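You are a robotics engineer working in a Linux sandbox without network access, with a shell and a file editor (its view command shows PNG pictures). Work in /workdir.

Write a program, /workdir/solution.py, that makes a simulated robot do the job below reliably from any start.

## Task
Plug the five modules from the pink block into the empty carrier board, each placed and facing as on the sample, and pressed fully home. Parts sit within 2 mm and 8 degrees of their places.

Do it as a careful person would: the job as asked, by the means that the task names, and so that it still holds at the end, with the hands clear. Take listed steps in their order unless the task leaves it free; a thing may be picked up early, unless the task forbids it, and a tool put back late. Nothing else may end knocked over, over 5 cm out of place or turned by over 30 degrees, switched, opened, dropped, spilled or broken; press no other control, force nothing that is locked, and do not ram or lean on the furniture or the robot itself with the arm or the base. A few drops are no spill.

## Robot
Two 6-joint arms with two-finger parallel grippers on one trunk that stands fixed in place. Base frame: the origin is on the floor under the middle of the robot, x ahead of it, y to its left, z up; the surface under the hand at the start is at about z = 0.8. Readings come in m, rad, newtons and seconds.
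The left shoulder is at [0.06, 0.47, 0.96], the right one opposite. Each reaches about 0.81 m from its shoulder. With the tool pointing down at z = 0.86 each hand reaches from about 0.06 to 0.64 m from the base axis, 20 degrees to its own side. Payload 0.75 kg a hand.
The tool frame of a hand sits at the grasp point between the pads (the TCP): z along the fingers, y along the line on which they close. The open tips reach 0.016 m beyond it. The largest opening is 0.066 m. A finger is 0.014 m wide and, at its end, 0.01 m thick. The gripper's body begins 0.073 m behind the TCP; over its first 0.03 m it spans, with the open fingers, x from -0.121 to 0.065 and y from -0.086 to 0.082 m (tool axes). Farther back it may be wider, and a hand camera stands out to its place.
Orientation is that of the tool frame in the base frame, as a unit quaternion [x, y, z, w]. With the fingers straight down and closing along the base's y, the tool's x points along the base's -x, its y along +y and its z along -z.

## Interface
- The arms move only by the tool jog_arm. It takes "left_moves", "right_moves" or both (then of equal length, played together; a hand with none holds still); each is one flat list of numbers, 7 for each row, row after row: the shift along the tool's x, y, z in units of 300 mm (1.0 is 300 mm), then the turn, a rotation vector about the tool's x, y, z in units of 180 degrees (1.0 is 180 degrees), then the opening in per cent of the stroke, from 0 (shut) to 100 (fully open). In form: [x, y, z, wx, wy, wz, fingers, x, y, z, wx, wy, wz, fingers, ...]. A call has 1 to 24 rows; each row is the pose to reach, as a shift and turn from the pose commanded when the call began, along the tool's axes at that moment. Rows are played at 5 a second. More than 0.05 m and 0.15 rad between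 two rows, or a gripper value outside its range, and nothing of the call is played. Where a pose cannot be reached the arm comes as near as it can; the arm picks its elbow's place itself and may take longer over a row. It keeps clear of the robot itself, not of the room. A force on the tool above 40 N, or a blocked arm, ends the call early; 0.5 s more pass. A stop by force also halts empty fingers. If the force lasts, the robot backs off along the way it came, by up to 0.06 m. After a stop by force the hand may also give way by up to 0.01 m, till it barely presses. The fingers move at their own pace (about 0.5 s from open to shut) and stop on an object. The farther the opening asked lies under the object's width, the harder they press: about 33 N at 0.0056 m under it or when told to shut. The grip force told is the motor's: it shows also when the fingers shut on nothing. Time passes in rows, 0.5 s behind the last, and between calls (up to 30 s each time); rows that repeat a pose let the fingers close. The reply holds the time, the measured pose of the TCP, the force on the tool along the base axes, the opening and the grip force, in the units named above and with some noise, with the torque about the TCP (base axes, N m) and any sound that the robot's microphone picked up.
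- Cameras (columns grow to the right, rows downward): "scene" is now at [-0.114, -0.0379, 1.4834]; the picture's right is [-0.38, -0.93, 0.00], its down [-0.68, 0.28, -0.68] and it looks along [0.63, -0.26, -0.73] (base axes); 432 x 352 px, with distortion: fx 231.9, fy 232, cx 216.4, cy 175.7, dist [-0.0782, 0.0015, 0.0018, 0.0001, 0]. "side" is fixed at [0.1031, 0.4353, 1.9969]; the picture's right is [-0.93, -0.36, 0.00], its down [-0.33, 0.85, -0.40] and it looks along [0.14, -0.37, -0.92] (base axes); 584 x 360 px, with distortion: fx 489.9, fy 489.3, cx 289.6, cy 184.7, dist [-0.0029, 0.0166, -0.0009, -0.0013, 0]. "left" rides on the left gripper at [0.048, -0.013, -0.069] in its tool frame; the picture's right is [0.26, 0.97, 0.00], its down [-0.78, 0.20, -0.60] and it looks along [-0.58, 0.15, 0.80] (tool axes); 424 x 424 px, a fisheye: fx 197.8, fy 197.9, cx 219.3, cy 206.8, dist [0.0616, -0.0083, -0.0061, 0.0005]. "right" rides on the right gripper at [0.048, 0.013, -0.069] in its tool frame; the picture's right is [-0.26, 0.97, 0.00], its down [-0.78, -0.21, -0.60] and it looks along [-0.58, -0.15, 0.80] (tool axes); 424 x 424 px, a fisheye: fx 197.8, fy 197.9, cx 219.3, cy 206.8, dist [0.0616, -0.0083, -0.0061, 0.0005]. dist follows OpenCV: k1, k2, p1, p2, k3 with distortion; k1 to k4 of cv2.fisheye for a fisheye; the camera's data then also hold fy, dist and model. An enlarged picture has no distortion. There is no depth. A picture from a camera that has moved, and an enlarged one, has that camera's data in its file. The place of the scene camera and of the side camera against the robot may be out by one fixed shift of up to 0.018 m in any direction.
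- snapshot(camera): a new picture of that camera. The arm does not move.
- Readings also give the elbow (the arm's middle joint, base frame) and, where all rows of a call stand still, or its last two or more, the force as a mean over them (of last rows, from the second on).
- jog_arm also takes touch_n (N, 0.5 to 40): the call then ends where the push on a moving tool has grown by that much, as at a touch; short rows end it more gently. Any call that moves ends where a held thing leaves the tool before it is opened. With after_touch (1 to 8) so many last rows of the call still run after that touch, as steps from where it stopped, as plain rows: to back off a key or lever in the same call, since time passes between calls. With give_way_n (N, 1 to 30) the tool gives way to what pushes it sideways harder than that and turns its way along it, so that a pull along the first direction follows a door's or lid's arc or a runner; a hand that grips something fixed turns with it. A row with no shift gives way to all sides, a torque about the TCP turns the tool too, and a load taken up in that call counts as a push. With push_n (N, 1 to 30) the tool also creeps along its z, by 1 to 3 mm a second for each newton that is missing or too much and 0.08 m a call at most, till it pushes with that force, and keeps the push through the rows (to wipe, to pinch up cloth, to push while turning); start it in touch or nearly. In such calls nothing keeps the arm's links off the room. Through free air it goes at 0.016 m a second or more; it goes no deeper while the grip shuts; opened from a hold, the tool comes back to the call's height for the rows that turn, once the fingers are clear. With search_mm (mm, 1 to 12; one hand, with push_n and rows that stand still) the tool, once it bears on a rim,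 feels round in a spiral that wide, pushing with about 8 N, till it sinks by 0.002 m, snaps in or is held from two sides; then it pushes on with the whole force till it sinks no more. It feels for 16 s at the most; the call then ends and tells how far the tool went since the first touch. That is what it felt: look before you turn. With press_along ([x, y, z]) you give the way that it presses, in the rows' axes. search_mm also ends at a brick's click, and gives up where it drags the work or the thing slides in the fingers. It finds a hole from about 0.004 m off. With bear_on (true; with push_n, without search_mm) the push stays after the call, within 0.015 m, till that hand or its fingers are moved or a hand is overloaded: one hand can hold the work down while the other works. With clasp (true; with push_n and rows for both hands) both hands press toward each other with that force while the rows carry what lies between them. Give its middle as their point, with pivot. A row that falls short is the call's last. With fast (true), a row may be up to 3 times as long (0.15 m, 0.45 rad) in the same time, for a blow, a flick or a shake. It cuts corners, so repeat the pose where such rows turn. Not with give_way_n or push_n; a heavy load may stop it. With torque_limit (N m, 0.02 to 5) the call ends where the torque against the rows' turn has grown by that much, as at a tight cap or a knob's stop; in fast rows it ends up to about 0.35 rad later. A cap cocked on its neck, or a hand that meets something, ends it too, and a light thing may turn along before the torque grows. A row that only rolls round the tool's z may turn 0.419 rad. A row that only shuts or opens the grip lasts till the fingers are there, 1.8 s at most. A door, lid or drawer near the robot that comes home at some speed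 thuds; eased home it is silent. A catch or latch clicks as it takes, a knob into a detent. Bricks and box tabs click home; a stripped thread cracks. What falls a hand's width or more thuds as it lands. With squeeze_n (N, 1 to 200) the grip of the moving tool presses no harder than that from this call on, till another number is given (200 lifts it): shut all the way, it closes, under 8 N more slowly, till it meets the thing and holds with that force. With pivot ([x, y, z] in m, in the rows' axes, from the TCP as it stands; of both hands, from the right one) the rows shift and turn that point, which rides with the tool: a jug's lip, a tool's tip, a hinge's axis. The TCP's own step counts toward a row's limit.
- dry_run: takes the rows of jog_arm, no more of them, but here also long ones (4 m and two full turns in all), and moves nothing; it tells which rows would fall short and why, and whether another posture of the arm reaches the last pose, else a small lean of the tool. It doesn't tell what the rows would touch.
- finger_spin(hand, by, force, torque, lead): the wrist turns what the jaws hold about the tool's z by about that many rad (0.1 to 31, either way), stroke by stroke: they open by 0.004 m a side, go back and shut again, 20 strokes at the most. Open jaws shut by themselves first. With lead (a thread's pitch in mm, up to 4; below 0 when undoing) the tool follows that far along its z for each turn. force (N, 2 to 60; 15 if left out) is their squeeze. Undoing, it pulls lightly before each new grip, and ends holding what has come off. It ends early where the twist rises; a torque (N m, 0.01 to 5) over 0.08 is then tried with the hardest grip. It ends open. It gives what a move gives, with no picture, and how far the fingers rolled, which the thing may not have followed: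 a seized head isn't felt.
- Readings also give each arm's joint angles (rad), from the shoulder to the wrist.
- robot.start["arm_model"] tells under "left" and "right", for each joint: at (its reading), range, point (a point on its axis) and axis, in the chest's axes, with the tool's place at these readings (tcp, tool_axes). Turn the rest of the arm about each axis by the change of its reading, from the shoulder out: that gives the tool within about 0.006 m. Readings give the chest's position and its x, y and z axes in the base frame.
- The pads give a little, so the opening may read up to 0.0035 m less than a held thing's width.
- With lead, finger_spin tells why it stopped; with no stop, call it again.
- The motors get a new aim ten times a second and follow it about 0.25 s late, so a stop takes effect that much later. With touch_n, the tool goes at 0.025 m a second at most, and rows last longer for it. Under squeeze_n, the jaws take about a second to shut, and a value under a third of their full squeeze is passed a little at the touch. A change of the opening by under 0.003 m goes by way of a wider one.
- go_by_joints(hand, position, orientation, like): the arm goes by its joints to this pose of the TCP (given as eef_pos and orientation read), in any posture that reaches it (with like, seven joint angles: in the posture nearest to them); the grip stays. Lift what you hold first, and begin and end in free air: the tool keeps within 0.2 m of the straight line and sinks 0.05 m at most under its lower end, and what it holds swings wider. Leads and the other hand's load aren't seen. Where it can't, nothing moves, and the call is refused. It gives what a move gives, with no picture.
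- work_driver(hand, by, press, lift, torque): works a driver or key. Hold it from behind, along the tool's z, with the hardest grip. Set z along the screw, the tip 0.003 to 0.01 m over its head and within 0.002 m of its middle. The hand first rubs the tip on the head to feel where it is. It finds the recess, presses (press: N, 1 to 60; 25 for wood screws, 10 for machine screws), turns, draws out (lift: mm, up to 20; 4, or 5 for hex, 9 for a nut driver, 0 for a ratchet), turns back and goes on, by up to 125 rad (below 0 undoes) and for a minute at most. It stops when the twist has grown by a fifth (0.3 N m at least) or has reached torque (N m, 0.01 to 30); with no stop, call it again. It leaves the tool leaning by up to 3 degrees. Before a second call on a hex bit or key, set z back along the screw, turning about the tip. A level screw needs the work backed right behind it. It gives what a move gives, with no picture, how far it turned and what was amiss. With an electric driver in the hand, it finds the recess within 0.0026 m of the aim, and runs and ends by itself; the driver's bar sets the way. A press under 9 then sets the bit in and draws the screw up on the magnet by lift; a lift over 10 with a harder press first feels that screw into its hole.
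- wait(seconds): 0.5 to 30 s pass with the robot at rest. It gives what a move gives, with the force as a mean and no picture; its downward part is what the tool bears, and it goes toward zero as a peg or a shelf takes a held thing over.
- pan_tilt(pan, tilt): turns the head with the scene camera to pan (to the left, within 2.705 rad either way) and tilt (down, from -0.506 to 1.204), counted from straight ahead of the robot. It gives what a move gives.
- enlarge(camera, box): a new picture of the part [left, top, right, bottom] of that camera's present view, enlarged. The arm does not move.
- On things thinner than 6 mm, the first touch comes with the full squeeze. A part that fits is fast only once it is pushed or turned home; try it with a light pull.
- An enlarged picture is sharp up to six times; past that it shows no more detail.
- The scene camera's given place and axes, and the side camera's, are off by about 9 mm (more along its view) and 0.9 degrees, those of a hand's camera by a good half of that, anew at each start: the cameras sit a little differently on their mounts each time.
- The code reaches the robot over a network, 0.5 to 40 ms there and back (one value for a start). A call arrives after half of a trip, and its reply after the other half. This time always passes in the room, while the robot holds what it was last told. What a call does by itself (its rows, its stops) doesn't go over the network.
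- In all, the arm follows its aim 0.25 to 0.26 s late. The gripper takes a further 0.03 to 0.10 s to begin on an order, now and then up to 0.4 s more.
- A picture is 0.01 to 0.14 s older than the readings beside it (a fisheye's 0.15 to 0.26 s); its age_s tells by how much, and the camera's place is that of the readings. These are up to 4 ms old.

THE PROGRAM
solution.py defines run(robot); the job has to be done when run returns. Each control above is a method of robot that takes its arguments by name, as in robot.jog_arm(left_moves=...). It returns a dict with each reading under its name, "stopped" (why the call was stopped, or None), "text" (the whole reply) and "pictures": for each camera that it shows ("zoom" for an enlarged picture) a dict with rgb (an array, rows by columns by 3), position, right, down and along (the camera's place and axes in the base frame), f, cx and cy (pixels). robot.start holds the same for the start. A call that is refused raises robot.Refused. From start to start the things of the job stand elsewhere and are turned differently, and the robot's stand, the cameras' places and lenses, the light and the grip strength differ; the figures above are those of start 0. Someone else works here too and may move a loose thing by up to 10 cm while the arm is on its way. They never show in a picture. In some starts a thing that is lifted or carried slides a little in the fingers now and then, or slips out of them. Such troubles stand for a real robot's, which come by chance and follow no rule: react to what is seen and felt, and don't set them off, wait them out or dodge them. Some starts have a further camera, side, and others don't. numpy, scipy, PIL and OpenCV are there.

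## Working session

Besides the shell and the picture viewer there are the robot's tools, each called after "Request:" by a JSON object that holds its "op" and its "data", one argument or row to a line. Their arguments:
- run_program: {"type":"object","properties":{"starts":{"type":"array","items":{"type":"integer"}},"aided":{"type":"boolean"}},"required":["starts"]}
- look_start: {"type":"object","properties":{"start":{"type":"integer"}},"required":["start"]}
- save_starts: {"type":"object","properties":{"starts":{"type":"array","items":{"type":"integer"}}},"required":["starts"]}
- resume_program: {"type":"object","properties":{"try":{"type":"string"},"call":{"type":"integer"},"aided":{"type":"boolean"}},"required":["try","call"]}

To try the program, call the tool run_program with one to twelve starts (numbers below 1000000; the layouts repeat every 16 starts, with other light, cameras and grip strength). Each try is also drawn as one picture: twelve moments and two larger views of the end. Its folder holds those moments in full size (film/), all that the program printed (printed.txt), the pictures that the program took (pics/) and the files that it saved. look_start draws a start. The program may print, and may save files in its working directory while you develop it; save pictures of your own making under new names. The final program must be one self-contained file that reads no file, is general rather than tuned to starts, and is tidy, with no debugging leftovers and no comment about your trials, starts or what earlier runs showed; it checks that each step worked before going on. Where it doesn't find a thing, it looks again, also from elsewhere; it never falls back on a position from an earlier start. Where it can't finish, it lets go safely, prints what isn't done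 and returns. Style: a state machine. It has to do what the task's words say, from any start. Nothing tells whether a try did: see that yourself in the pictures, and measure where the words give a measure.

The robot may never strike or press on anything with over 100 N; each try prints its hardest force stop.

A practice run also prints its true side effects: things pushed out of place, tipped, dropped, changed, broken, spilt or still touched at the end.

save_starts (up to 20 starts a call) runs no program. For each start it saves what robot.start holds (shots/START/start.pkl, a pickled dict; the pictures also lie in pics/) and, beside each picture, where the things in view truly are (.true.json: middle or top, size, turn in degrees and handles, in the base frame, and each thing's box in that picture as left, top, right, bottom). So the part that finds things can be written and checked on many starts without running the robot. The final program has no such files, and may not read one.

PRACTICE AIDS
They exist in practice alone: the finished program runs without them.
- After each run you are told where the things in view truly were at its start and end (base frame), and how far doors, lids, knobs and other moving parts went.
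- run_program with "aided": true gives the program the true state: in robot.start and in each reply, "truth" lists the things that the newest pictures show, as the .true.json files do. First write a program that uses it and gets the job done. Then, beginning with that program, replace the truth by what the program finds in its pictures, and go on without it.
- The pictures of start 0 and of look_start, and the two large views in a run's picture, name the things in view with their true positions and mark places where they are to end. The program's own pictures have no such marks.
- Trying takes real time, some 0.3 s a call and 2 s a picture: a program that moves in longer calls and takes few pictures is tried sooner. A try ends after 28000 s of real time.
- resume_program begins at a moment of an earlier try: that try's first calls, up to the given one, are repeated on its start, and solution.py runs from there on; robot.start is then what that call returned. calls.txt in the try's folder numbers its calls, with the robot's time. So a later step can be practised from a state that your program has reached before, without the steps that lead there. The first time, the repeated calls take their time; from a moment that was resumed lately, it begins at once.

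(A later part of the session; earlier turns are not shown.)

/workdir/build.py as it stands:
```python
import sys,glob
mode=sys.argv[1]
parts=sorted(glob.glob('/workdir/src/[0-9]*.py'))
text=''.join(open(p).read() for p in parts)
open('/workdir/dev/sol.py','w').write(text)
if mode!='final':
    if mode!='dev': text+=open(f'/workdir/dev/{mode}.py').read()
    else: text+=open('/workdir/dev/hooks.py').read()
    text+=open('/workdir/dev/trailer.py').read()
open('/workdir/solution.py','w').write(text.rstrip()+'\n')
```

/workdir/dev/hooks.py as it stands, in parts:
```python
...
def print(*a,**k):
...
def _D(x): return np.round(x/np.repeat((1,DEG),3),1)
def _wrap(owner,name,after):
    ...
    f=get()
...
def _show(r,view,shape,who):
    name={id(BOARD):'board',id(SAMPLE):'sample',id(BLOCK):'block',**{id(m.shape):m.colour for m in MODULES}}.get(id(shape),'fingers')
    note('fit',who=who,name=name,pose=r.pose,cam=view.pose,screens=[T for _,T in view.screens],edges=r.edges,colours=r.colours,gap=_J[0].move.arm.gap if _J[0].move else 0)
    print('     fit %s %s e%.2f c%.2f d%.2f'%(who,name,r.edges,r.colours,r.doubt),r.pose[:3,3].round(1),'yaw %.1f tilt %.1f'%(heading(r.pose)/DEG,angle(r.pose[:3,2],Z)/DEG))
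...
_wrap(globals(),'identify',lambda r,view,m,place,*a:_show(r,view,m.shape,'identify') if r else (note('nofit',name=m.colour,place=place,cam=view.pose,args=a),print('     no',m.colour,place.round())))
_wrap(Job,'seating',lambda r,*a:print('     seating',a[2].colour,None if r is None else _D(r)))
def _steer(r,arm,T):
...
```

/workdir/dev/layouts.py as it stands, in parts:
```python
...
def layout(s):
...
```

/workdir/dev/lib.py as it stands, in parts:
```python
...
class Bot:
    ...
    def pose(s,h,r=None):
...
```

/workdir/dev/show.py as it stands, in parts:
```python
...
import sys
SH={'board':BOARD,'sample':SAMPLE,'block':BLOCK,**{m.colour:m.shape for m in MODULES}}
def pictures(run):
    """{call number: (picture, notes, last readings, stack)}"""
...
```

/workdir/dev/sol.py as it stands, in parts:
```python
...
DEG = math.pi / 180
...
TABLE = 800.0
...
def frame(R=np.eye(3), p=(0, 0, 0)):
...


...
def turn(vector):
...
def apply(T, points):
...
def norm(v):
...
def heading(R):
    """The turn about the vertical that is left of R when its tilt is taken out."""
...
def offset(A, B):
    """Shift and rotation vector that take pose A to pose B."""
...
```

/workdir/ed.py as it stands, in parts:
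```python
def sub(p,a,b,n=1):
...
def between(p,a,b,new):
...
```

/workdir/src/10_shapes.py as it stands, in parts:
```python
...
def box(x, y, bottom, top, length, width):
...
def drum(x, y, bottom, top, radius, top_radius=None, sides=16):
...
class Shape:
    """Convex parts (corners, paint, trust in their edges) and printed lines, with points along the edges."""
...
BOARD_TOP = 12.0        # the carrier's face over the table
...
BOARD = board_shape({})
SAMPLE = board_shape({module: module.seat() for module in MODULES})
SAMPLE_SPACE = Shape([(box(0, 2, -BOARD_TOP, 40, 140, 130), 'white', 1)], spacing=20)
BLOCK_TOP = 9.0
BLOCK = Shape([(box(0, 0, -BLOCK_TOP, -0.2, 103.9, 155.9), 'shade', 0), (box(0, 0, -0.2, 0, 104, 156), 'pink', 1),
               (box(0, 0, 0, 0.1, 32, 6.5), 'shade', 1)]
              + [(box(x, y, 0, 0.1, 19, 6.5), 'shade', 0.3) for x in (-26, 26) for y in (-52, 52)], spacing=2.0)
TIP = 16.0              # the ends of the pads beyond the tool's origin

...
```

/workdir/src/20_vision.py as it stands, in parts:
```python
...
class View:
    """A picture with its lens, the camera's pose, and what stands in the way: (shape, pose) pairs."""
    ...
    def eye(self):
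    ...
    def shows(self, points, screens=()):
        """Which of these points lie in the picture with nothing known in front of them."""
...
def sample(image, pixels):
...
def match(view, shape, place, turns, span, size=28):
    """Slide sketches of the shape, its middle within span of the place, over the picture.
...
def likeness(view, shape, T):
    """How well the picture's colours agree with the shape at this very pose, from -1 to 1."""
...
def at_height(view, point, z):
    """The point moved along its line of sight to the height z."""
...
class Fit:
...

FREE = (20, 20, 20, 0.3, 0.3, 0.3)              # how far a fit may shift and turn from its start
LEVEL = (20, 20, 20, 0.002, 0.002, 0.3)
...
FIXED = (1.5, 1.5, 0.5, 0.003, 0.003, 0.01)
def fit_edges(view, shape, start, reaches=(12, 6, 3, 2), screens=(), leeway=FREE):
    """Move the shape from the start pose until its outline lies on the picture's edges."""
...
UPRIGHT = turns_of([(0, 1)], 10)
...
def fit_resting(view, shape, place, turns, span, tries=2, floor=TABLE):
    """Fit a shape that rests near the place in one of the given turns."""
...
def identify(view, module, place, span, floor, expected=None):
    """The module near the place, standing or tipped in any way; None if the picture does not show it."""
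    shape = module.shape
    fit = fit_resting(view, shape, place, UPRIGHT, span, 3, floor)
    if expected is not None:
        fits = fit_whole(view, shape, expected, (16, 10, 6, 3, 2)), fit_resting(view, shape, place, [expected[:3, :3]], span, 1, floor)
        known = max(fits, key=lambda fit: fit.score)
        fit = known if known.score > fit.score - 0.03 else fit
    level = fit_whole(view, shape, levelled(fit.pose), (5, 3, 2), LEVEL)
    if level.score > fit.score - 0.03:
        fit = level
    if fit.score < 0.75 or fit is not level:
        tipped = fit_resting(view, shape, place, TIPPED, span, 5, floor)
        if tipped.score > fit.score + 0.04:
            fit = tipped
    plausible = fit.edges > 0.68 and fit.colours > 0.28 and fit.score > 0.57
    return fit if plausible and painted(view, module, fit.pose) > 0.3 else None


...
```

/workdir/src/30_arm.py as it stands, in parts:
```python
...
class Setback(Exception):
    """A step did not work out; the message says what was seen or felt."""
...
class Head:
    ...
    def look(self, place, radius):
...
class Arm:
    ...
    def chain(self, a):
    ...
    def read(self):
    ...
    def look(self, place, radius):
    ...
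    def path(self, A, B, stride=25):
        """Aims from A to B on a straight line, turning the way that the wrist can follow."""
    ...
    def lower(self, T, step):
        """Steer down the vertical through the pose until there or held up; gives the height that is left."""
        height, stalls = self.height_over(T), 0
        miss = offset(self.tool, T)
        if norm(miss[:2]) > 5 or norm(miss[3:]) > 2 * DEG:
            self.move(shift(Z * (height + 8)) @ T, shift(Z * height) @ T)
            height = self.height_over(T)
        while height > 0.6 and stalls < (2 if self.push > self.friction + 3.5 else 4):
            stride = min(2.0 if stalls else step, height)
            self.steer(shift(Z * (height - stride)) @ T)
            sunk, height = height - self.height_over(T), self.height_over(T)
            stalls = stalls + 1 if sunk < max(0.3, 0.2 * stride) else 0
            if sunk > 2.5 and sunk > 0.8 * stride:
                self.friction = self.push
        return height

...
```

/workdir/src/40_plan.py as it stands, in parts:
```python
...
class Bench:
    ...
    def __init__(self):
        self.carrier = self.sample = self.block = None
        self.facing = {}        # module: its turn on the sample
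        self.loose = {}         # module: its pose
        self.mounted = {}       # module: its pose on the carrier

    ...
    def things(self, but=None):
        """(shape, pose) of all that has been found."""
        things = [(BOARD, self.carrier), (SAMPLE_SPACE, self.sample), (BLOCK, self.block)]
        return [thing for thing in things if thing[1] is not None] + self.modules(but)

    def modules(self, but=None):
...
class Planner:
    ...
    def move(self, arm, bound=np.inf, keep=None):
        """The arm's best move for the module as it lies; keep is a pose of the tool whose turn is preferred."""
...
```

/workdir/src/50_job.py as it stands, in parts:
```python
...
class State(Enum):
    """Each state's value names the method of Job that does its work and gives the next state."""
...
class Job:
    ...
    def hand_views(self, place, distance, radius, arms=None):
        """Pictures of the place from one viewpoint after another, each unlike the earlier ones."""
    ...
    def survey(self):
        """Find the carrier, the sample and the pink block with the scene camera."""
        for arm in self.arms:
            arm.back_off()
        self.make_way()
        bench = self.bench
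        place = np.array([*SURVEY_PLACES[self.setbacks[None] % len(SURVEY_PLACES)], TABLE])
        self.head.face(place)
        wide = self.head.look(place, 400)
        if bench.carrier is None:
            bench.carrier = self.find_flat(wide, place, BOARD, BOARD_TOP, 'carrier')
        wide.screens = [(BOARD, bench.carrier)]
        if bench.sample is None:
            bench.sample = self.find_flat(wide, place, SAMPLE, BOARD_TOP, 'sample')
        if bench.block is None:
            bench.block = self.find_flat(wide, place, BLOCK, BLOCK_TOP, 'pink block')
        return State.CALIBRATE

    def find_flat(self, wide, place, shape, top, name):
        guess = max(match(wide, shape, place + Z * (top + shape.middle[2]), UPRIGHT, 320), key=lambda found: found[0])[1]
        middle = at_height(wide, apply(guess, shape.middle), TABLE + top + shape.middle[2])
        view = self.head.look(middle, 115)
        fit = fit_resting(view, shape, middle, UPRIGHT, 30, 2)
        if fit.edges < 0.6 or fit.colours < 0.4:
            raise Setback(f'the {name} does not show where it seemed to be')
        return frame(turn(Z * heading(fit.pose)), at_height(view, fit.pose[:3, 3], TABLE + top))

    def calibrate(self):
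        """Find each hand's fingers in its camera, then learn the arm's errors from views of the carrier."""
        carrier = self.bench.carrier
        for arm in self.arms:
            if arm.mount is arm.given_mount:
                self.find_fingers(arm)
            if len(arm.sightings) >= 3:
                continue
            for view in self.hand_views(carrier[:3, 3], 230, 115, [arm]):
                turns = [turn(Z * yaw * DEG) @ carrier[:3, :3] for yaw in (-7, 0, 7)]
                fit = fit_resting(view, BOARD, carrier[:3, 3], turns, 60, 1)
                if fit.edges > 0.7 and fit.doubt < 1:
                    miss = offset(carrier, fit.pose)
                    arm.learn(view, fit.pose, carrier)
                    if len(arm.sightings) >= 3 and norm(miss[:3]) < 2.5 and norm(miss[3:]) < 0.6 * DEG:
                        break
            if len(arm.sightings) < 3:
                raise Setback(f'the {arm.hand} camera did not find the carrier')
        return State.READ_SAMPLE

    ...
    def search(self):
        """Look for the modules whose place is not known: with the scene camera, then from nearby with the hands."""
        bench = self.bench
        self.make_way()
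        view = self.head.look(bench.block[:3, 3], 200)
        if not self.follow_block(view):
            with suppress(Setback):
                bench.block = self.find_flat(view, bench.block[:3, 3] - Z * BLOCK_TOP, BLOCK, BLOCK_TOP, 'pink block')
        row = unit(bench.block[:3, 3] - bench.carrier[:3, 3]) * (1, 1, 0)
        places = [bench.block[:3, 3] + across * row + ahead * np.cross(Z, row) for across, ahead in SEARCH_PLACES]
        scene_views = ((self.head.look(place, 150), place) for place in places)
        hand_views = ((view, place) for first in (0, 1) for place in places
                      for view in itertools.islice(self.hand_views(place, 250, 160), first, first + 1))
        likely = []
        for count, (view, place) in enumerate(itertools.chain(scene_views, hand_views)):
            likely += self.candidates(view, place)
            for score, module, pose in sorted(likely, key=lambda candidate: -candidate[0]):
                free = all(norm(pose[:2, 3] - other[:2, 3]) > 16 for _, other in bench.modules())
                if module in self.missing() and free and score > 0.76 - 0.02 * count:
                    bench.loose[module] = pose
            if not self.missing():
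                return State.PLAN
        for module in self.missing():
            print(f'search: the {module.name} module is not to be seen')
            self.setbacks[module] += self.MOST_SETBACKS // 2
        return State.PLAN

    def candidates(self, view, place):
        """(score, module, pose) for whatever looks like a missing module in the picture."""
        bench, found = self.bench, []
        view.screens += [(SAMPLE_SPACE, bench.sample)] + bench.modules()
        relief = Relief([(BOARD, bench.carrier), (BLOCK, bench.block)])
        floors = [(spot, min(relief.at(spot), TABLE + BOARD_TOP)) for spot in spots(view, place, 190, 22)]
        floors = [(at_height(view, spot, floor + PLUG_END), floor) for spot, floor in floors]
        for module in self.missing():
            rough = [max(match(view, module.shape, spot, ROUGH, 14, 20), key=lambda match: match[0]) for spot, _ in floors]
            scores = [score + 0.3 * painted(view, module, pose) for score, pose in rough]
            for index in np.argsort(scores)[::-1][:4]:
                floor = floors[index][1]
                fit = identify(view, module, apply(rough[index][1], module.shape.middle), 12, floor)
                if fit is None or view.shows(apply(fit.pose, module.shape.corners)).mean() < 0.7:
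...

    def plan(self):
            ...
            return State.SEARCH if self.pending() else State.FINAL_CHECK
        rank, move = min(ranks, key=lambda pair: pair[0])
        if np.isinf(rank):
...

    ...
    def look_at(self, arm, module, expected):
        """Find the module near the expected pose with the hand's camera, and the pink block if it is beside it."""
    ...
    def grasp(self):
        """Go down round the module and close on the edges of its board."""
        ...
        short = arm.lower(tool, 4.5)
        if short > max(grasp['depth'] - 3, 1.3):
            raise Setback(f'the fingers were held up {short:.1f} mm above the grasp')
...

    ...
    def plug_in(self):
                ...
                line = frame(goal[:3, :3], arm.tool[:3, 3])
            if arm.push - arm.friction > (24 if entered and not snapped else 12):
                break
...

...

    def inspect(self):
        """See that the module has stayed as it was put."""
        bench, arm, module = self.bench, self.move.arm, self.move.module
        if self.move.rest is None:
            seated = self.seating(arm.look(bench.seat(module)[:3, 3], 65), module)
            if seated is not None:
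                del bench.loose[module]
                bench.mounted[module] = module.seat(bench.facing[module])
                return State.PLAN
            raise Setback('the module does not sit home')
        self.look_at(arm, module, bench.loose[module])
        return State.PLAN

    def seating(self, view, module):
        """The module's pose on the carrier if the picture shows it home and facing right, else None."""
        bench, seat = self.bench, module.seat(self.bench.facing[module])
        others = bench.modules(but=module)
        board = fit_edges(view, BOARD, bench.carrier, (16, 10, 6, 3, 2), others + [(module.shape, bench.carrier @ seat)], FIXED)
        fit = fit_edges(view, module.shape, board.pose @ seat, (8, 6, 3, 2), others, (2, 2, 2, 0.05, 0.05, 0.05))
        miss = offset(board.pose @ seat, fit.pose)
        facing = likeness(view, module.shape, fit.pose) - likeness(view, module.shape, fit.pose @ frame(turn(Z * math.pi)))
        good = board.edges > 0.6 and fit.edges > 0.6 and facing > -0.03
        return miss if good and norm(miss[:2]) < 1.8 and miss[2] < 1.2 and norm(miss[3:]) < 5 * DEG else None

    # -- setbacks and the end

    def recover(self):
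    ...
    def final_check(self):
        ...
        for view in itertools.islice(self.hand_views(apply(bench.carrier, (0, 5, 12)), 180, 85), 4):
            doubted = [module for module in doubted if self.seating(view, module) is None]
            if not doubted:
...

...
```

View /workdir/v/t.png

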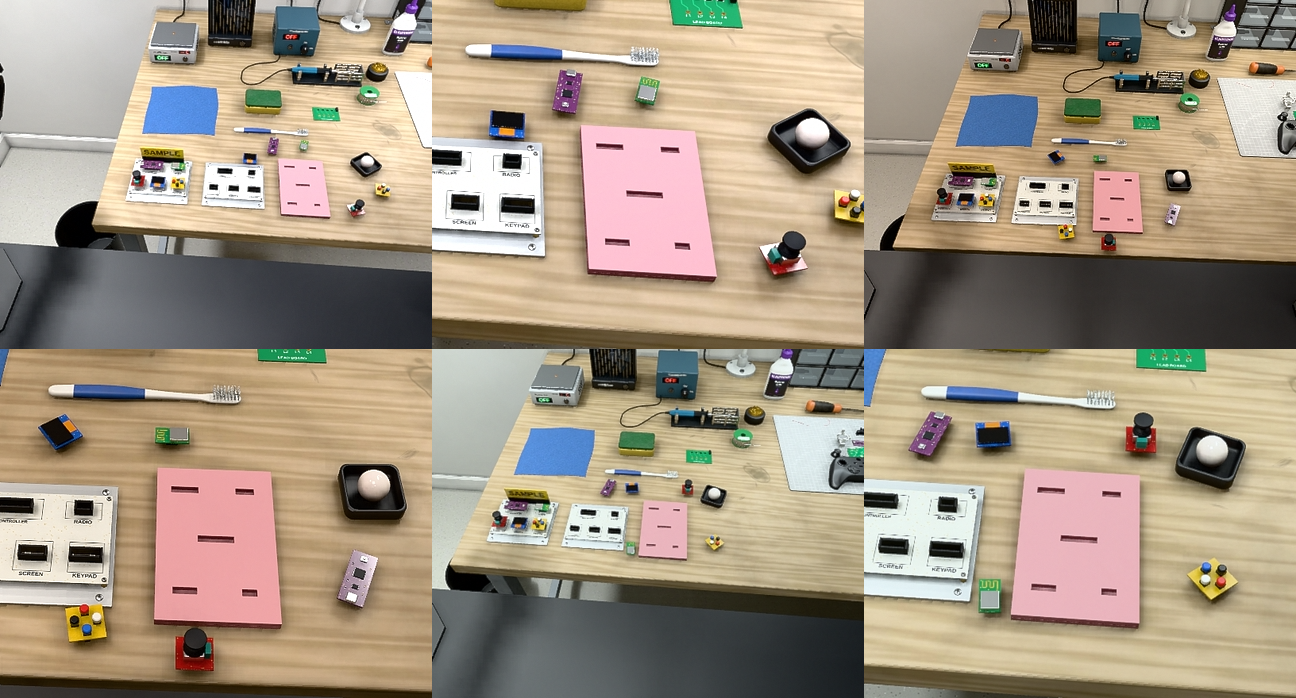

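```bash
cd /workdir; cat > /tmp/e1.py <<'E'
import sys; sys.path.insert(0,'/workdir')
from ed import *
S,V,A,P,J=['/workdir/src/'+n for n in('10_shapes.py','20_vision.py','30_arm.py','40_plan.py','50_job.py')]
sub(S,"TIP = 16.0 ","""TRAY_TOP = 16.0
TRAY = Shape([(box(0, 0, -TRAY_TOP, 0, 53, 53), 'black', 1), (drum(0, 0, 0, 8, 13.5, 12.5), 'white', 0),
              (drum(0, 0, 8, 16, 12.5, 3), 'white', 0)], spacing=2.0)
TIP = 16.0 """)
sub(P,"self.carrier = self.sample = self.block = None","self.carrier = self.sample = self.block = self.tray = None")
sub(P,"(BLOCK, self.block)]","(BLOCK, self.block), (TRAY, self.tray)]")
sub(J,"""        return State.CALIBRATE

""","""        with suppress(Setback):
            bench.tray = self.find_flat(wide, place, TRAY, TRAY_TOP, 'tray')
        return State.CALIBRATE

""")
sub(J,'"""Find the carrier, the sample and the pink block with the scene camera."""','"""With the scene camera, find the carrier, the sample, the pink block and, to keep clear of it, the ball\'s tray."""')
sub(J,"""        guess = max(match(wide, shape, place + Z * (top + shape.middle[2]), UPRIGHT, 320), key=lambda found: found[0])[1]
""","""        found = match(wide, shape, place + Z * (top + shape.middle[2]), UPRIGHT, 320, round(shape.radius / 3.4))
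        guess = max(found, key=lambda pair: pair[0])[1]
""")
sub(A,"""                self.friction = self.push
""","""                self.friction += 0.6 * (self.push - self.friction)
""")
sub(J,"(24 if entered and not snapped else 12)","(12 if snapped else 24 if entered else 14)")
sub(J,"if short > max(grasp['depth'] - 3, 1.3):","if short > max(grasp['depth'] - 3, min(1.0 + 0.3 * len(self.failures[module]), 2.0)):")
between(J,"    def inspect(self):","    # -- setbacks and the end",'''    def inspect(self):
        """See that the module has stayed as it was put."""
        bench, arm, module = self.bench, self.move.arm, self.move.module
        if self.move.rest is not None:
            self.look_at(arm, module, bench.loose[module])
            return State.PLAN
        place = bench.seat(module)[:3, 3]
        further = itertools.islice(self.hand_views(place, 160, 75, [arm]), 2)
        if not any(self.sits_home(view, module) for view in itertools.chain([arm.look(place, 65)], further)):
            raise Setback('the module does not sit home')
        del bench.loose[module]
        bench.mounted[module] = module.seat(bench.facing[module])
        return State.PLAN

    def sits_home(self, view, module):
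        """Whether the picture shows the module right down in its socket, and facing as on the sample."""
        bench, shape, seat = self.bench, module.shape, module.seat(self.bench.facing[module])
        others = bench.modules(but=module)
        board = fit_edges(view, BOARD, bench.carrier, CLOSING, others + [(shape, bench.carrier @ seat)], FIXED)
        fit = fit_edges(view, shape, board.pose @ seat, (8, 6, 3, 2), others, (2, 2, 2, 0.05, 0.05, 0.05))
        miss = offset(board.pose @ seat, fit.pose)
        facing = likeness(view, shape, fit.pose) - likeness(view, shape, fit.pose @ frame(turn(Z * math.pi)))
        seen = board.edges > 0.6 and fit.edges > 0.6 and facing > -0.03
        return seen and norm(miss[:2]) < 1.8 and miss[2] < 1.2 and norm(miss[3:]) < 5 * DEG

''')
sub(J,"if self.seating(view, module) is None]","if not self.sits_home(view, module)]")
import re
for f in (V,J):
    t=open(f).read().replace("(16, 10, 6, 3, 2)","CLOSING");open(f,'w').write(t)
sub(V,"FREE = (20,","CLOSING = (16, 10, 6, 3, 2)                     # how many pixels afar edges are sought, round after round\nFREE = (20,")
sub(J,"key=lambda match: match[0])","key=lambda pair: pair[0])")
sub('/workdir/dev/hooks.py',"_wrap(Job,'seating',lambda r,*a:print('     seating',a[2].colour,None if r is None else _D(r)))","_wrap(Job,'sits_home',lambda r,*a:print('     sits_home',a[2].colour,r))")
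sub('/workdir/dev/hooks.py',"id(BLOCK):'block',","id(BLOCK):'block',id(TRAY):'tray',")
sub('/workdir/dev/show.py',"'block':BLOCK,","'block':BLOCK,'tray':TRAY,")
E
python3 /tmp/e1.py; python3 build.py dev; cd dev; cat > t_tray.py <<'E'
from dbg import *
from show import pictures,view_of
from layouts import layout
ims=[]
for run in sorted(glob.glob('/workdir/runs/01[234]*')):
    run=run.split('/')[-1]
    P=pictures(run)
    sc=[n for n in P if P[n][4]=='scene' and 'survey' in P[n][3] and 'find_flat' not in P[n][3]]
    wide=View(P[sc[0]][0]);place=np.array([400,30,TABLE])
    d=layout(int(run.split('start')[1])%16);tr=1000*np.array(d['black parts tray']['centre'])
    out=[]
    for shape,top in((BOARD,12),(SAMPLE,12),(BLOCK,9),(TRAY,16)):
        t=time.time()
        found=match(wide,shape,place+Z*(top+shape.middle[2]),UPRIGHT,320,round(shape.radius/3.4))
        s,g=max(found,key=lambda p:p[0])
        mid=at_height(wide,apply(g,shape.middle),TABLE+top+shape.middle[2])
        out.append('%.2f %s'%(s,mid[:2].round()))
    views=[View(P[n][0]) for n in P if P[n][4]=='scene' and 'genexpr' in P[n][3]]
    views=[v for v in views if v.shows(mid+TRAY.corners).all()]
    fit=fit_resting(views[0],TRAY,mid,UPRIGHT,30,2) if views else Fit(np.eye(4))
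    print(run,out,tr[:2],round(time.time()-t,1),'%.2f %.2f'%(fit.edges,fit.colours),round(heading(fit.pose)/DEG)%90,d['black parts tray']['yaw']%90)
E
python3 t_tray.py
```

```text
Traceback (most recent call last):
  File "/tmp/e1.py", line 4, in <module>
    sub(S,"TIP = 16.0 ","""TRAY_TOP = 16.0
    ~~~^^^^^^^^^^^^^^^^^^^^^^^^^^^^^^^^^^^
  File "/workdir/ed.py", line 2, in sub
    p='/workdir/'+p;s=open(p).read();assert s.count(a)>=1,('missing',a);assert n==0 or s.count(a)==n,('count',s.count(a),a);open(p,'w').write(s.replace(a,b))
                      ~~~~^^^
FileNotFoundError: [Errno 2] No such file or directory: '/workdir//workdir/src/10_shapes.py'
Traceback (most recent call last):
  File "/workdir/dev/t_tray.py", line 12, in <module>
    for shape,top in((BOARD,12),(SAMPLE,12),(BLOCK,9),(TRAY,16)):
                                                       ^^^^
NameError: name 'TRAY' is not defined
```

```bash
cd /workdir; cat ed.py; sed -i "s#'/workdir/src/'+n#'src/'+n#; s#'/workdir/dev/#'dev/#" /tmp/e1.py; python3 /tmp/e1.py; python3 build.py dev; cd dev; python3 t_tray.py
```

```text
def sub(p,a,b,n=1):
    p='/workdir/'+p;s=open(p).read();assert s.count(a)>=1,('missing',a);assert n==0 or s.count(a)==n,('count',s.count(a),a);open(p,'w').write(s.replace(a,b))
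def between(p,a,b,new):
    p='/workdir/'+p;s=open(p).read();i=s.index(a);j=s.index(b,i+1) if b else len(s);open(p,'w').write(s[:i]+new+s[j:])
012_start1 ['0.74 [346. 203.]', '0.43 [347. 201.]', '0.55 [346.  42.]', '0.79 [ 370. -131.]'] [ 350. -136.] 0.1 0.00 0.00 0 22.0Traceback (most recent call last):
  File "/workdir/dev/t_tray.py", line 9, in <module>
    wide=View(P[sc[0]][0]);place=np.array([400,30,TABLE])
                ~~^^^
IndexError: list index out of range
```

```bash
cd /workdir/dev; sed -i "s/    wide=View(P\[sc\[0\]\]\[0\])/    if not sc: continue\n    wide=View(P[sc[0]][0])/; s/and 'genexpr' in P\[n\]\[3\]\]/and n>20]/" t_tray.py; python3 t_tray.py
```

```text
012_start1 ['0.74 [346. 203.]', '0.43 [347. 201.]', '0.55 [346.  42.]', '0.79 [ 370. -131.]'] [ 350. -136.] 0.1 0.00 0.00 0 22.0
013_start15 ['0.80 [358. 124.]', '0.52 [360. 292.]', '0.56 [366. -22.]', '0.76 [ 390. -162.]'] [ 402. -153.] 0.1 0.93 0.71 77 77.0
013_start2 ['0.64 [366. 154.]', '0.48 [377. 327.]', '0.78 [374.  -7.]', '0.62 [ 509. -118.]'] [ 505. -125.] 0.1 0.95 0.74 0 1.0
013_start4 ['0.63 [488. 123.]', '0.49 [491. 293.]', '0.46 [725. 275.]', '0.65 [ 513. -190.]'] [ 492. -220.] 0.2 0.93 0.73 73 72.0
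013_start9 ['0.63 [438.  70.]', '0.51 [432. 240.]', '0.54 [443. -90.]', '0.61 [ 546. -236.]'] [ 525. -214.] 0.1 0.96 0.69 28 28.0
014_start10 ['0.77 [376. 148.]', '0.48 [377. 327.]', '0.78 [383.  -7.]', '0.69 [ 487. -124.]'] [ 482. -133.] 0.1 0.95 0.72 71 71.0
014_start3 ['0.68 [374.  -8.]', '0.54 [375. 162.]', '0.65 [ 390. -167.]', '0.45 [359. 116.]'] [ 452. -319.] 0.1 0.68 0.25 9 34.0
014_start5 ['0.77 [324. 105.]', '0.49 [323. 283.]', '0.63 [325. -51.]', '0.67 [ 383. -183.]'] [ 388. -208.] 0.1 0.89 0.70 1 2.0
014_start6 ['0.78 [452. -23.]', '0.52 [445. 148.]', '0.56 [ 457. -182.]', '0.58 [ 561. -312.]'] [ 531. -289.] 0.1 0.94 0.71 13 13.0
014_start7 ['0.78 [372.  21.]', '0.57 [374. 199.]', '0.66 [ 380. -137.]', '0.59 [ 482. -250.]'] [ 471. -223.] 0.2 0.96 0.70 89 1.0
014_start8 ['0.69 [458.  72.]', '0.49 [460. 246.]', '0.52 [464. -90.]', '0.62 [ 515. -238.]'] [ 487. -215.] 0.1 0.94 0.72 78 79.0
```

```bash
cd /workdir; cat > /tmp/e2.py <<'E'
import sys; sys.path.insert(0,'/workdir')
from ed import *
S,V,A,P,J=['src/'+n for n in('10_shapes.py','20_vision.py','30_arm.py','40_plan.py','50_job.py')]
between(J,"        wide.screens = [(BOARD, bench.carrier)]","    def calibrate",'''        wide.screens = [(BOARD, bench.carrier)]
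        if bench.sample is None:
            bench.sample = self.find_flat(wide, bench.carrier[:3, 3], SAMPLE, BOARD_TOP, 'sample')
        wide.screens.append((SAMPLE_SPACE, bench.sample))
        if bench.block is None:
            bench.block = self.find_flat(wide, bench.carrier[:3, 3], BLOCK, BLOCK_TOP, 'pink block')
        with suppress(Setback):
            bench.tray = self.find_flat(wide, bench.block[:3, 3], TRAY, TRAY_TOP, 'tray')
        return State.CALIBRATE

    def find_flat(self, wide, place, shape, top, name):
        """The pose of a level thing with its face that high over the table, sought round the place in a wide view."""
        level, tried = TABLE + top + shape.middle[2], []
        found = match(wide, shape, np.array([*place[:2], level]), UPRIGHT, 320, round(shape.radius / 3.4))
        for _, guess in sorted(found, key=lambda pair: -pair[0]):
            middle = at_height(wide, apply(guess, shape.middle), level)
            if len(tried) < 3 and all(norm(middle - other) > 50 for other in tried):
                tried.append(middle)
                view = self.head.look(middle, 115)
                fit = fit_resting(view, shape, middle, UPRIGHT, 30, 2)
                if fit.edges > 0.6 and fit.colours > 0.4:
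                    return frame(turn(Z * heading(fit.pose)), at_height(view, fit.pose[:3, 3], TABLE + top))
        raise Setback(f'the {name} does not show where it seemed to be')

''')
sub(J,"self.find_flat(view, bench.block[:3, 3] - Z * BLOCK_TOP, BLOCK,","self.find_flat(view, bench.block[:3, 3], BLOCK,")
E
python3 /tmp/e2.py; python3 build.py dev; grep -h "fit rest \(board\|sample\|block\)" runs/014*/trace.txt | awk '{print $3,$4,$5}' | head -120 | sort | uniq | awk '{printf "%s %s %s | ", $1,$2,$3} END{print ""}'; grep -l "^survey" runs/01*/printed.txt
```

```text
block e0.81 c0.66 | block e0.81 c0.67 | block e0.81 c0.72 | block e0.81 c0.76 | block e0.82 c0.75 | block e0.84 c0.70 | board e0.85 c0.71 | board e0.86 c0.79 | board e0.87 c0.75 | board e0.87 c0.78 | board e0.87 c0.80 | board e0.87 c0.81 | board e0.89 c0.79 | board e0.89 c0.81 | board e0.90 c0.76 | board e0.90 c0.82 | board e0.91 c0.77 | board e0.91 c0.78 | board e0.91 c0.83 | board e0.92 c0.79 | board e0.92 c0.80 | board e0.92 c0.83 | board e0.92 c0.85 | board e0.93 c0.76 | board e0.93 c0.78 | board e0.93 c0.81 | board e0.93 c0.82 | board e0.94 c0.74 | board e0.94 c0.76 | board e0.94 c0.81 | board e0.94 c0.82 | board e0.94 c0.83 | board e0.94 c0.85 | board e0.95 c0.76 | board e0.95 c0.77 | board e0.95 c0.81 | board e0.96 c0.81 | board e0.96 c0.82 | board e0.96 c0.85 | board e0.98 c0.83 | sample e0.80 c0.49 | sample e0.81 c0.51 | sample e0.83 c0.70 | sample e0.84 c0.65 | sample e0.86 c0.65 | sample e0.87 c0.54 | sample e0.87 c0.66 | sample e0.88 c0.64 | sample e0.88 c0.65 | sample e0.89 c0.68 | sample e0.89 c0.69 | sample e0.90 c0.69 | sample e0.90 c0.71 | sample e0.91 c0.71 | sample e0.91 c0.72 | sample e0.92 c0.67 | sample e0.92 c0.68 | 
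runs/012_start1/printed.txt
runs/012_start2/printed.txt
```

```bash
cd /workdir/dev; cat > t_conf.py <<'E'
from dbg import *
from show import pictures,view_of
for run in sorted(glob.glob('/workdir/runs/01[34]*')):
    run=run.split('/')[-1]
    P=pictures(run)
    out=[]
    for n in P:
        if P[n][4]=='scene' and 'find_flat' in P[n][3] and n<20:
            k=[k for kind,k in P[n][1] if kind=='fit'][-1];v=View(P[n][0])
            o=k['name']+':'
            for shape,top in((BOARD,12),(SAMPLE,12),(BLOCK,9),(TRAY,16)):
                f=fit_resting(v,shape,np.array([*k['pose'][:2,3],TABLE+top+shape.middle[2]]),UPRIGHT,30,2)
                o+=' %.0f/%.0f'%(100*f.edges,100*f.colours)
            out.append(o)
    print(run,' | '.join(out))
E
python3 t_conf.py
```

```text
013_start15 board: 91/76 34/38 32/24 42/20 | sample: 53/37 82/68 53/15 62/20 | block: 17/24 16/17 81/62 53/30
013_start2 board: 89/74 40/36 78/24 45/20 | sample: 57/37 87/69 50/18 73/22 | block: 13/19 15/18 81/77 37/18
013_start4 board: 82/82 43/40 72/25 44/17 | sample: 51/36 79/66 34/15 60/22 | block: 17/21 15/18 81/68 57/28
013_start9 board: 91/82 41/37 60/27 48/16 | sample: 58/37 88/67 52/22 58/23 | block: 8/14 14/12 81/59 57/27
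014_start10 board: 90/82 42/40 68/23 42/19 | sample: 54/36 84/65 31/13 68/23 | block: 18/20 15/19 82/75 35/17
014_start3 board: 91/78 33/34 60/25 35/16 | sample: 53/34 88/64 53/24 61/25 | block: 8/20 13/19 81/76 32/17
014_start5 board: 92/79 41/37 72/25 42/19 | sample: 62/36 89/68 57/16 58/23 | block: 17/29 14/19 84/70 32/18
014_start6 board: 89/81 44/40 34/23 42/17 | sample: 61/37 88/65 45/21 61/22 | block: 7/19 11/10 81/67 33/19
014_start7 board: 93/82 43/44 62/24 43/17 | sample: 57/37 89/68 49/22 67/25 | block: 8/17 13/16 81/72 29/24
014_start8 board: 89/79 41/38 61/24 38/19 | sample: 55/36 86/65 40/17 62/23 | block: 10/15 14/16 81/66 50/30
```

```bash
cd /workdir; python3 - <<'E'
from ed import *
sub('src/50_job.py',"if fit.edges > 0.6 and fit.colours > 0.4:","if fit.edges > 0.68 and fit.colours > 0.45:")
E
python3 build.py dev; python3 -c "import solution"
```

```text
(no output)
```

Request:
{"op": "run_program", "data": {
  "starts": [27,28,29,30,16,17,18,20],
  "aided": true
}}

```text
start 27: the program ran to its end; ended at 277 s after 207 calls; force stops 0; side effects: none; picture: runs/015_start27/film.png
truly, at the start (base frame, m): purple controller module middle [0.444, -0.04, 0.808], turned 104.0 degrees; green radio module middle [0.384, 0.138, 0.808], turned 88.0 degrees; red thumbstick module middle [0.592, 0.031, 0.819], turned -163.0 degrees; blue screen module middle [0.372, -0.015, 0.807], turned 10.0 degrees; yellow keypad module middle [0.401, -0.108, 0.81], turned -46.0 degrees; pink antistatic block middle [0.478, 0.034, 0.804], turned -90.0 degrees; white trackball middle [0.603, -0.102, 0.818], turned -72.0 degrees; black parts tray middle [0.603, -0.102, 0.808], turned -72.0 degrees
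truly, at the end (base frame, m): purple controller module middle [0.503, 0.212, 0.82], turned -90.0 degrees; green radio module middle [0.503, 0.15, 0.82], turned -90.0 degrees; red thumbstick module middle [0.455, 0.235, 0.832], turned -89.0 degrees; blue screen module middle [0.455, 0.19, 0.82], turned -90.0 degrees; yellow keypad module middle [0.455, 0.144, 0.823], turned -90.0 degrees; direction pad middle [0.686, -0.437, 0.827], turned to 0.0 degrees (shut 0.0, open 5.0); gamepad front shell middle [0.686, -0.456, 0.814], turned -90.0 degrees; gamepad back shell middle [0.675, -0.613, 0.821], turned -90.0 degrees; right rear paddle middle [0.675, -0.654, 0.83], slid to -0.0 (shut 0.0, open 0.001)
truly, parts that move: direction pad turns from 0 (shut) to 5 (open) degrees: 0 at the start, 0 to 0 on the way, 0 at the end; right rear paddle slides from 0 (shut) to 1 (open) mm: -0 at the start, -0 to -0 on the way, -0 at the end
All five modules are plugged in as on the sample.
wall 396 cpu 43 pictures 35

start 28: the program ran to its end; ended at 282 s after 200 calls; force stops 0; side effects: none; picture: runs/015_start28/film.png
truly, at the start (base frame, m): purple controller module middle [0.332, -0.084, 0.808], turned 174.0 degrees; green radio module middle [0.249, 0.125, 0.808], turned 68.0 degrees; red thumbstick module middle [0.353, 0.094, 0.819], turned -159.0 degrees; blue screen module middle [0.238, 0.032, 0.807], turned 1.0 degrees; yellow keypad module middle [0.44, 0.156, 0.81], turned 34.0 degrees; pink antistatic block middle [0.328, 0.034, 0.804], turned -90.0 degrees; white trackball middle [0.449, -0.109, 0.818], turned -88.0 degrees; black parts tray middle [0.449, -0.109, 0.808], turned -88.0 degrees; flux brush middle [0.5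, 0.1, 0.808], turned -90.0 degrees; small green lead board middle [0.58, -0.05, 0.804], turned -90.0 degrees; sponge middle [0.6, 0.12, 0.816]; solder reel middle [0.647, -0.18, 0.813], turned -90.0 degrees; soldering iron middle [0.73, -0.05, 0.828], turned -90.0 degrees; iron rest middle [0.73, -0.068, 0.82], turned -90.0 degrees
truly, at the end (base frame, m): purple controller module middle [0.353, 0.212, 0.82], turned -90.0 degrees; green radio module middle [0.353, 0.15, 0.82], turned -90.0 degrees; red thumbstick module middle [0.305, 0.235, 0.832], turned -90.0 degrees; blue screen module middle [0.305, 0.19, 0.82], turned -90.0 degrees; yellow keypad module middle [0.305, 0.145, 0.823], turned -90.0 degrees; direction pad middle [0.536, -0.437, 0.827], turned to 0.0 degrees (shut 0.0, open 5.0); left rear paddle middle [0.525, -0.573, 0.83], slid to -0.0 (shut 0.0, open 0.001); gamepad front shell middle [0.536, -0.456, 0.814], turned -90.0 degrees; gamepad back shell middle [0.525, -0.613, 0.821], turned -90.0 degrees; right rear paddle middle [0.525, -0.654, 0.83], slid to -0.0 (shut 0.0, open 0.001); bench cloth middle [0.573, 0.338, 0.801]; thumbstick cap middle [0.614, -0.42, 0.811], turned -90.0 degrees; green circuit board middle [0.622, -0.51, 0.803], turned -90.0 degrees; clear sensor lens middle [0.622, -0.444, 0.806], turned -90.0 degrees; right shoulder bumper middle [0.602, -0.587, 0.809], turned -90.0 degrees; grid mat middle [0.627, -0.5, 0.801], turned -90.0 degrees
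truly, parts that move: direction pad turns from 0 (shut) to 5 (open) degrees: 0 at the start, 0 to 0 on the way, 0 at the end; right rear paddle slides from 0 (shut) to 1 (open) mm: -0 at the start, -0 to -0 on the way, -0 at the end; left rear paddle slides from 0 (shut) to 1 (open) mm: -0 at the start, -0 to -0 on the way, -0 at the end
approach (radio): the module is not where it was
All five modules are plugged in as on the sample.
wall 440 cpu 44 pictures 38

start 29: the program ran to its end; ended at 428 s after 269 calls; force stops 0; side effects: none; picture: runs/015_start29/film.png
truly, at the start (base frame, m): purple controller module middle [0.543, 0.229, 0.808], turned 68.0 degrees; green radio module middle [0.327, 0.03, 0.808], turned 109.0 degrees; red thumbstick module middle [0.559, -0.019, 0.819], turned -178.0 degrees; blue screen module middle [0.446, 0.048, 0.807], turned -159.0 degrees; yellow keypad module middle [0.481, -0.118, 0.81], turned -163.0 degrees; pink antistatic block middle [0.444, -0.016, 0.804], turned -91.0 degrees; white trackball middle [0.554, -0.123, 0.818], turned -105.0 degrees; black parts tray middle [0.554, -0.123, 0.808], turned -105.0 degrees; flux brush middle [0.6, 0.05, 0.808], turned -90.0 degrees; bench cloth middle [0.673, 0.288, 0.801]; small green lead board middle [0.68, -0.1, 0.804], turned -90.0 degrees; sponge middle [0.7, 0.07, 0.816]
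truly, at the end (base frame, m): purple controller module middle [0.453, 0.162, 0.82], turned -90.0 degrees; green radio module middle [0.453, 0.1, 0.82], turned -90.0 degrees; red thumbstick module middle [0.405, 0.185, 0.832], turned -90.0 degrees; blue screen module middle [0.405, 0.14, 0.82], turned -90.0 degrees; yellow keypad module middle [0.405, 0.095, 0.823], turned -90.0 degrees; direction pad middle [0.637, -0.487, 0.827], turned to 0.0 degrees (shut 0.0, open 5.0); gamepad front shell middle [0.636, -0.506, 0.814], turned -90.0 degrees; gamepad back shell middle [0.625, -0.663, 0.821], turned -90.0 degrees; bench cloth middle [0.673, 0.288, 0.801]; thumbstick cap middle [0.714, -0.47, 0.811], turned -90.0 degrees
truly, parts that move: direction pad turns from 0 (shut) to 5 (open) degrees: 0 at the start, 0 to 0 on the way, 0 at the end
approach (keypad): the module is not where it was
All five modules are plugged in as on the sample.
wall 649 cpu 96 pictures 45

start 30: the program ran to its end; ended at 895 s after 479 calls; force stops 0; side effects: none; picture: runs/015_start30/film.png
truly, at the start (base frame, m): purple controller module middle [0.424, -0.168, 0.808], turned -153.0 degrees; green radio module middle [0.336, 0.021, 0.808], turned -68.0 degrees; red thumbstick module middle [0.435, -0.007, 0.819], turned -167.0 degrees; blue screen module middle [0.547, -0.045, 0.807], turned 4.0 degrees; yellow keypad module middle [0.55, 0.059, 0.81], turned -81.0 degrees; pink antistatic block middle [0.428, -0.066, 0.804], turned -90.0 degrees; white trackball middle [0.544, -0.171, 0.818], turned -93.0 degrees; black parts tray middle [0.544, -0.171, 0.808], turned -93.0 degrees; flux brush middle [0.6, 0.0, 0.808], turned -90.0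 degrees; small green lead board middle [0.68, -0.15, 0.804], turned -90.0 degrees
truly, at the end (base frame, m): purple controller module middle [0.453, 0.112, 0.82], turned -90.0 degrees; green radio module middle [0.453, 0.05, 0.82], turned -90.0 degrees; red thumbstick module middle [0.404, 0.135, 0.832], turned -90.0 degrees; blue screen module middle [0.405, 0.09, 0.82], turned -90.0 degrees; yellow keypad module middle [0.405, 0.045, 0.823], turned -90.0 degrees; direction pad middle [0.636, -0.537, 0.827], turned to 0.0 degrees (shut 0.0, open 5.0); gamepad front shell middle [0.636, -0.556, 0.814], turned -90.0 degrees; white trackball middle [0.546, -0.171, 0.818], turned -92.0 degrees; black parts tray middle [0.547, -0.171, 0.808], turned -91.0 degrees
truly, parts that move: direction pad turns from 0 (shut) to 5 (open) degrees: 0 at the start, 0 to 0 on the way, 0 at the end
approach (controller): the module is not where it was
All five modules are plugged in as on the sample.
wall 1314 cpu 325 pictures 77

start 16: the program ran to its end; ended at 490 s after 281 calls; force stops 0; side effects: none; picture: runs/015_start16/film.png
truly, at the start (base frame, m): purple controller module middle [0.34, -0.213, 0.808], turned -92.0 degrees; green radio module middle [0.286, -0.076, 0.808], turned 161.0 degrees; red thumbstick module middle [0.41, -0.169, 0.819], turned 124.0 degrees; blue screen module middle [0.292, -0.011, 0.807], turned -132.0 degrees; yellow keypad module middle [0.487, -0.026, 0.81], turned -149.0 degrees; white trackball middle [0.413, -0.242, 0.818], turned -110.0 degrees; black parts tray middle [0.413, -0.242, 0.808], turned -110.0 degrees; pink antistatic block middle [0.378, -0.066, 0.804], turned -90.0 degrees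; flux brush middle [0.55, 0.0, 0.808], turned -90.0 degrees; bench cloth middle [0.623, 0.238, 0.801]; sponge middle [0.65, 0.02, 0.816]; small green lead board middle [0.63, -0.15, 0.804], turned -90.0 degrees; solder reel middle [0.697, -0.28, 0.813], turned -90.0 degrees
truly, at the end (base frame, m): purple controller module middle [0.403, 0.112, 0.82], turned -90.0 degrees; green radio module middle [0.403, 0.05, 0.82], turned -90.0 degrees; red thumbstick module middle [0.355, 0.135, 0.832], turned -90.0 degrees; blue screen module middle [0.355, 0.09, 0.82], turned -90.0 degrees; yellow keypad module middle [0.355, 0.045, 0.823], turned -90.0 degrees; white trackball middle [0.413, -0.242, 0.818], turned -110.0 degrees; black parts tray middle [0.413, -0.242, 0.808], turned -110.0 degrees; direction pad middle [0.586, -0.537, 0.827], turned to 0.0 degrees (shut 0.0, open 5.0); gamepad front shell middle [0.586, -0.556, 0.814], turned -90.0 degrees; thumbstick cap middle [0.664, -0.52, 0.811], turned -90.0 degrees; gamepad back shell middle [0.575, -0.713, 0.821], turned -90.0 degrees; bench cloth middle [0.623, 0.238, 0.801]
truly, parts that move: direction pad turns from 0 (shut) to 5 (open) degrees: 0 at the start, 0 to 0 on the way, 0 at the end; right rear paddle slides from 0 (shut) to 1 (open) mm: -0 at the start, -0 to -0 on the way, -0 at the end
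All five modules are plugged in as on the sample.
wall 761 cpu 143 pictures 44

start 17: the program ran to its end; ended at 342 s after 234 calls; force stops 0; side effects: none; picture: runs/015_start17/film.png
truly, at the start (base frame, m): purple controller module middle [0.457, 0.096, 0.808], turned -111.0 degrees; green radio module middle [0.233, -0.005, 0.808], turned -76.0 degrees; red thumbstick module middle [0.243, -0.086, 0.819], turned 114.0 degrees; blue screen module middle [0.243, 0.091, 0.807], turned -107.0 degrees; yellow keypad module middle [0.355, 0.107, 0.809], turned 131.0 degrees; white trackball middle [0.35, -0.136, 0.818], turned -68.0 degrees; black parts tray middle [0.35, -0.136, 0.808], turned -68.0 degrees; pink antistatic block middle [0.328, 0.034, 0.804], turned -90.0 degrees; small green lead board middle [0.58, -0.05, 0.804], turned -90.0 degrees; flux brush middle [0.5, 0.1, 0.808], turned -90.0 degrees; bench cloth middle [0.573, 0.338, 0.801]; sponge middle [0.6, 0.12, 0.816]; solder reel middle [0.647, -0.18, 0.813], turned -90.0 degrees; soldering iron middle [0.73, -0.05, 0.828], turned -90.0 degrees; iron rest middle [0.73, -0.068, 0.82], turned -90.0 degrees
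truly, at the end (base frame, m): purple controller module middle [0.353, 0.212, 0.82], turned -89.0 degrees; green radio module middle [0.353, 0.15, 0.82], turned -90.0 degrees; red thumbstick module middle [0.305, 0.235, 0.832], turned -90.0 degrees; blue screen module middle [0.305, 0.19, 0.82], turned -89.0 degrees; yellow keypad module middle [0.305, 0.145, 0.823], turned -90.0 degrees; direction pad middle [0.537, -0.437, 0.827], turned to 0.0 degrees (shut 0.0, open 5.0); gamepad front shell middle [0.536, -0.456, 0.814], turned -90.0 degrees; left rear paddle middle [0.525, -0.573, 0.83], slid to -0.0 (shut 0.0, open 0.001); gamepad back shell middle [0.525, -0.613, 0.821], turned -90.0 degrees; right rear paddle middle [0.525, -0.653, 0.83], slid to -0.0 (shut 0.0, open 0.001); bench cloth middle [0.573, 0.338, 0.801]; thumbstick cap middle [0.614, -0.42, 0.811], turned -90.0 degrees; white trackball middle [0.35, -0.136, 0.818], turned -68.0 degrees; clear sensor lens middle [0.623, -0.444, 0.806], turned -90.0 degrees; green circuit board middle [0.623, -0.51, 0.803], turned -90.0 degrees; black parts tray middle [0.35, -0.136, 0.808], turned -68.0 degrees
truly, parts that move: direction pad turns from 0 (shut) to 5 (open) degrees: 0 at the start, 0 to 0 on the way, 0 at the end; right rear paddle slides from 0 (shut) to 1 (open) mm: -0 at the start, -0 to -0 on the way, -0 at the end; left rear paddle slides from 0 (shut) to 1 (open) mm: -0 at the start, -0 to -0 on the way, -0 at the end
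approach (controller): the module is not where it was
All five modules are plugged in as on the sample.
wall 531 cpu 79 pictures 42

start 18: the program ran to its end; ended at 548 s after 288 calls; force stops 0; side effects: none; picture: runs/015_start18/film.png
truly, at the start (base frame, m): purple controller module middle [0.502, -0.06, 0.808], turned 23.0 degrees; green radio module middle [0.284, 0.072, 0.808], turned -50.0 degrees; red thumbstick module middle [0.37, -0.151, 0.819], turned -140.0 degrees; blue screen module middle [0.431, 0.093, 0.811], turned -154.0 degrees; yellow keypad module middle [0.307, -0.144, 0.81], turned -42.0 degrees; white trackball middle [0.505, -0.125, 0.818], turned -89.0 degrees; black parts tray middle [0.505, -0.125, 0.808], turned -89.0 degrees; pink antistatic block middle [0.378, -0.016, 0.804], turned -90.0 degrees; flux brush middle [0.55, 0.05, 0.808], turned -90.0 degrees; small green lead board middle [0.63, -0.1, 0.804], turned -90.0 degrees; solder reel middle [0.697, -0.23, 0.813], turned -90.0 degrees; sponge middle [0.65, 0.07, 0.816]; direction pad middle [0.586, -0.487, 0.827], turned to 0.0 degrees (shut 0.0, open 5.0); bench cloth middle [0.623, 0.288, 0.801]; gamepad front shell middle [0.586, -0.506, 0.814], turned -90.0 degrees
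truly, at the end (base frame, m): purple controller module middle [0.403, 0.162, 0.82], turned -90.0 degrees; green radio module middle [0.403, 0.1, 0.82], turned -89.0 degrees; red thumbstick module middle [0.355, 0.185, 0.832], turned -90.0 degrees; blue screen module middle [0.355, 0.14, 0.82], turned -90.0 degrees; yellow keypad module middle [0.355, 0.095, 0.823], turned -90.0 degrees; direction pad middle [0.586, -0.487, 0.827], turned to 0.0 degrees (shut 0.0, open 5.0); gamepad front shell middle [0.586, -0.506, 0.814], turned -90.0 degrees; left rear paddle middle [0.575, -0.623, 0.83], slid to -0.0 (shut 0.0, open 0.001); gamepad back shell middle [0.575, -0.663, 0.821], turned -90.0 degrees; right rear paddle middle [0.575, -0.704, 0.83], slid to -0.0 (shut 0.0, open 0.001); bench cloth middle [0.623, 0.288, 0.801]; thumbstick cap middle [0.664, -0.47, 0.811], turned -90.0 degrees
truly, parts that move: direction pad turns from 0 (shut) to 5 (open) degrees: 0 at the start, 0 to 0 on the way, 0 at the end; left rear paddle slides from 0 (shut) to 1 (open) mm: -0 at the start, -0 to -0 on the way, -0 at the end; right rear paddle slides from 0 (shut) to 1 (open) mm: -0 at the start, -0 to -0 on the way, -0 at the end
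approach (keypad): the module is not where it was
All five modules are plugged in as on the sample.
wall 831 cpu 193 pictures 51

start 20: the program ran to its end; ended at 656 s after 373 calls; force stops 0; side effects: none; picture: runs/015_start20/film.png
truly, at the start (base frame, m): purple controller module middle [0.408, -0.205, 0.808], turned -64.0 degrees; green radio module middle [0.555, -0.16, 0.808], turned -1.0 degrees; red thumbstick module middle [0.589, 0.053, 0.819], turned -80.0 degrees; blue screen module middle [0.378, -0.027, 0.807], turned -146.0 degrees; yellow keypad module middle [0.597, -0.043, 0.81], turned 32.0 degrees; white trackball middle [0.492, -0.22, 0.818], turned -108.0 degrees; black parts tray middle [0.492, -0.22, 0.808], turned -108.0 degrees; pink antistatic block middle [0.478, -0.066, 0.804], turned -90.0 degrees
truly, at the end (base frame, m): purple controller module middle [0.503, 0.112, 0.82], turned -90.0 degrees; green radio module middle [0.503, 0.049, 0.82], turned -90.0 degrees; red thumbstick module middle [0.455, 0.134, 0.832], turned -88.0 degrees; blue screen module middle [0.455, 0.09, 0.82], turned -90.0 degrees; yellow keypad module middle [0.455, 0.045, 0.823], turned -90.0 degrees; white trackball middle [0.492, -0.22, 0.818], turned -108.0 degrees; black parts tray middle [0.492, -0.22, 0.808], turned -108.0 degrees; direction pad middle [0.686, -0.537, 0.827], turned to 0.0 degrees (shut 0.0, open 5.0)
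truly, parts that move: direction pad turns from 0 (shut) to 5 (open) degrees: 0 at the start, 0 to 0 on the way, 0 at the end
approach (radio): the module is not where it was
All five modules are plugged in as on the sample.
wall 954 cpu 187 pictures 59
```

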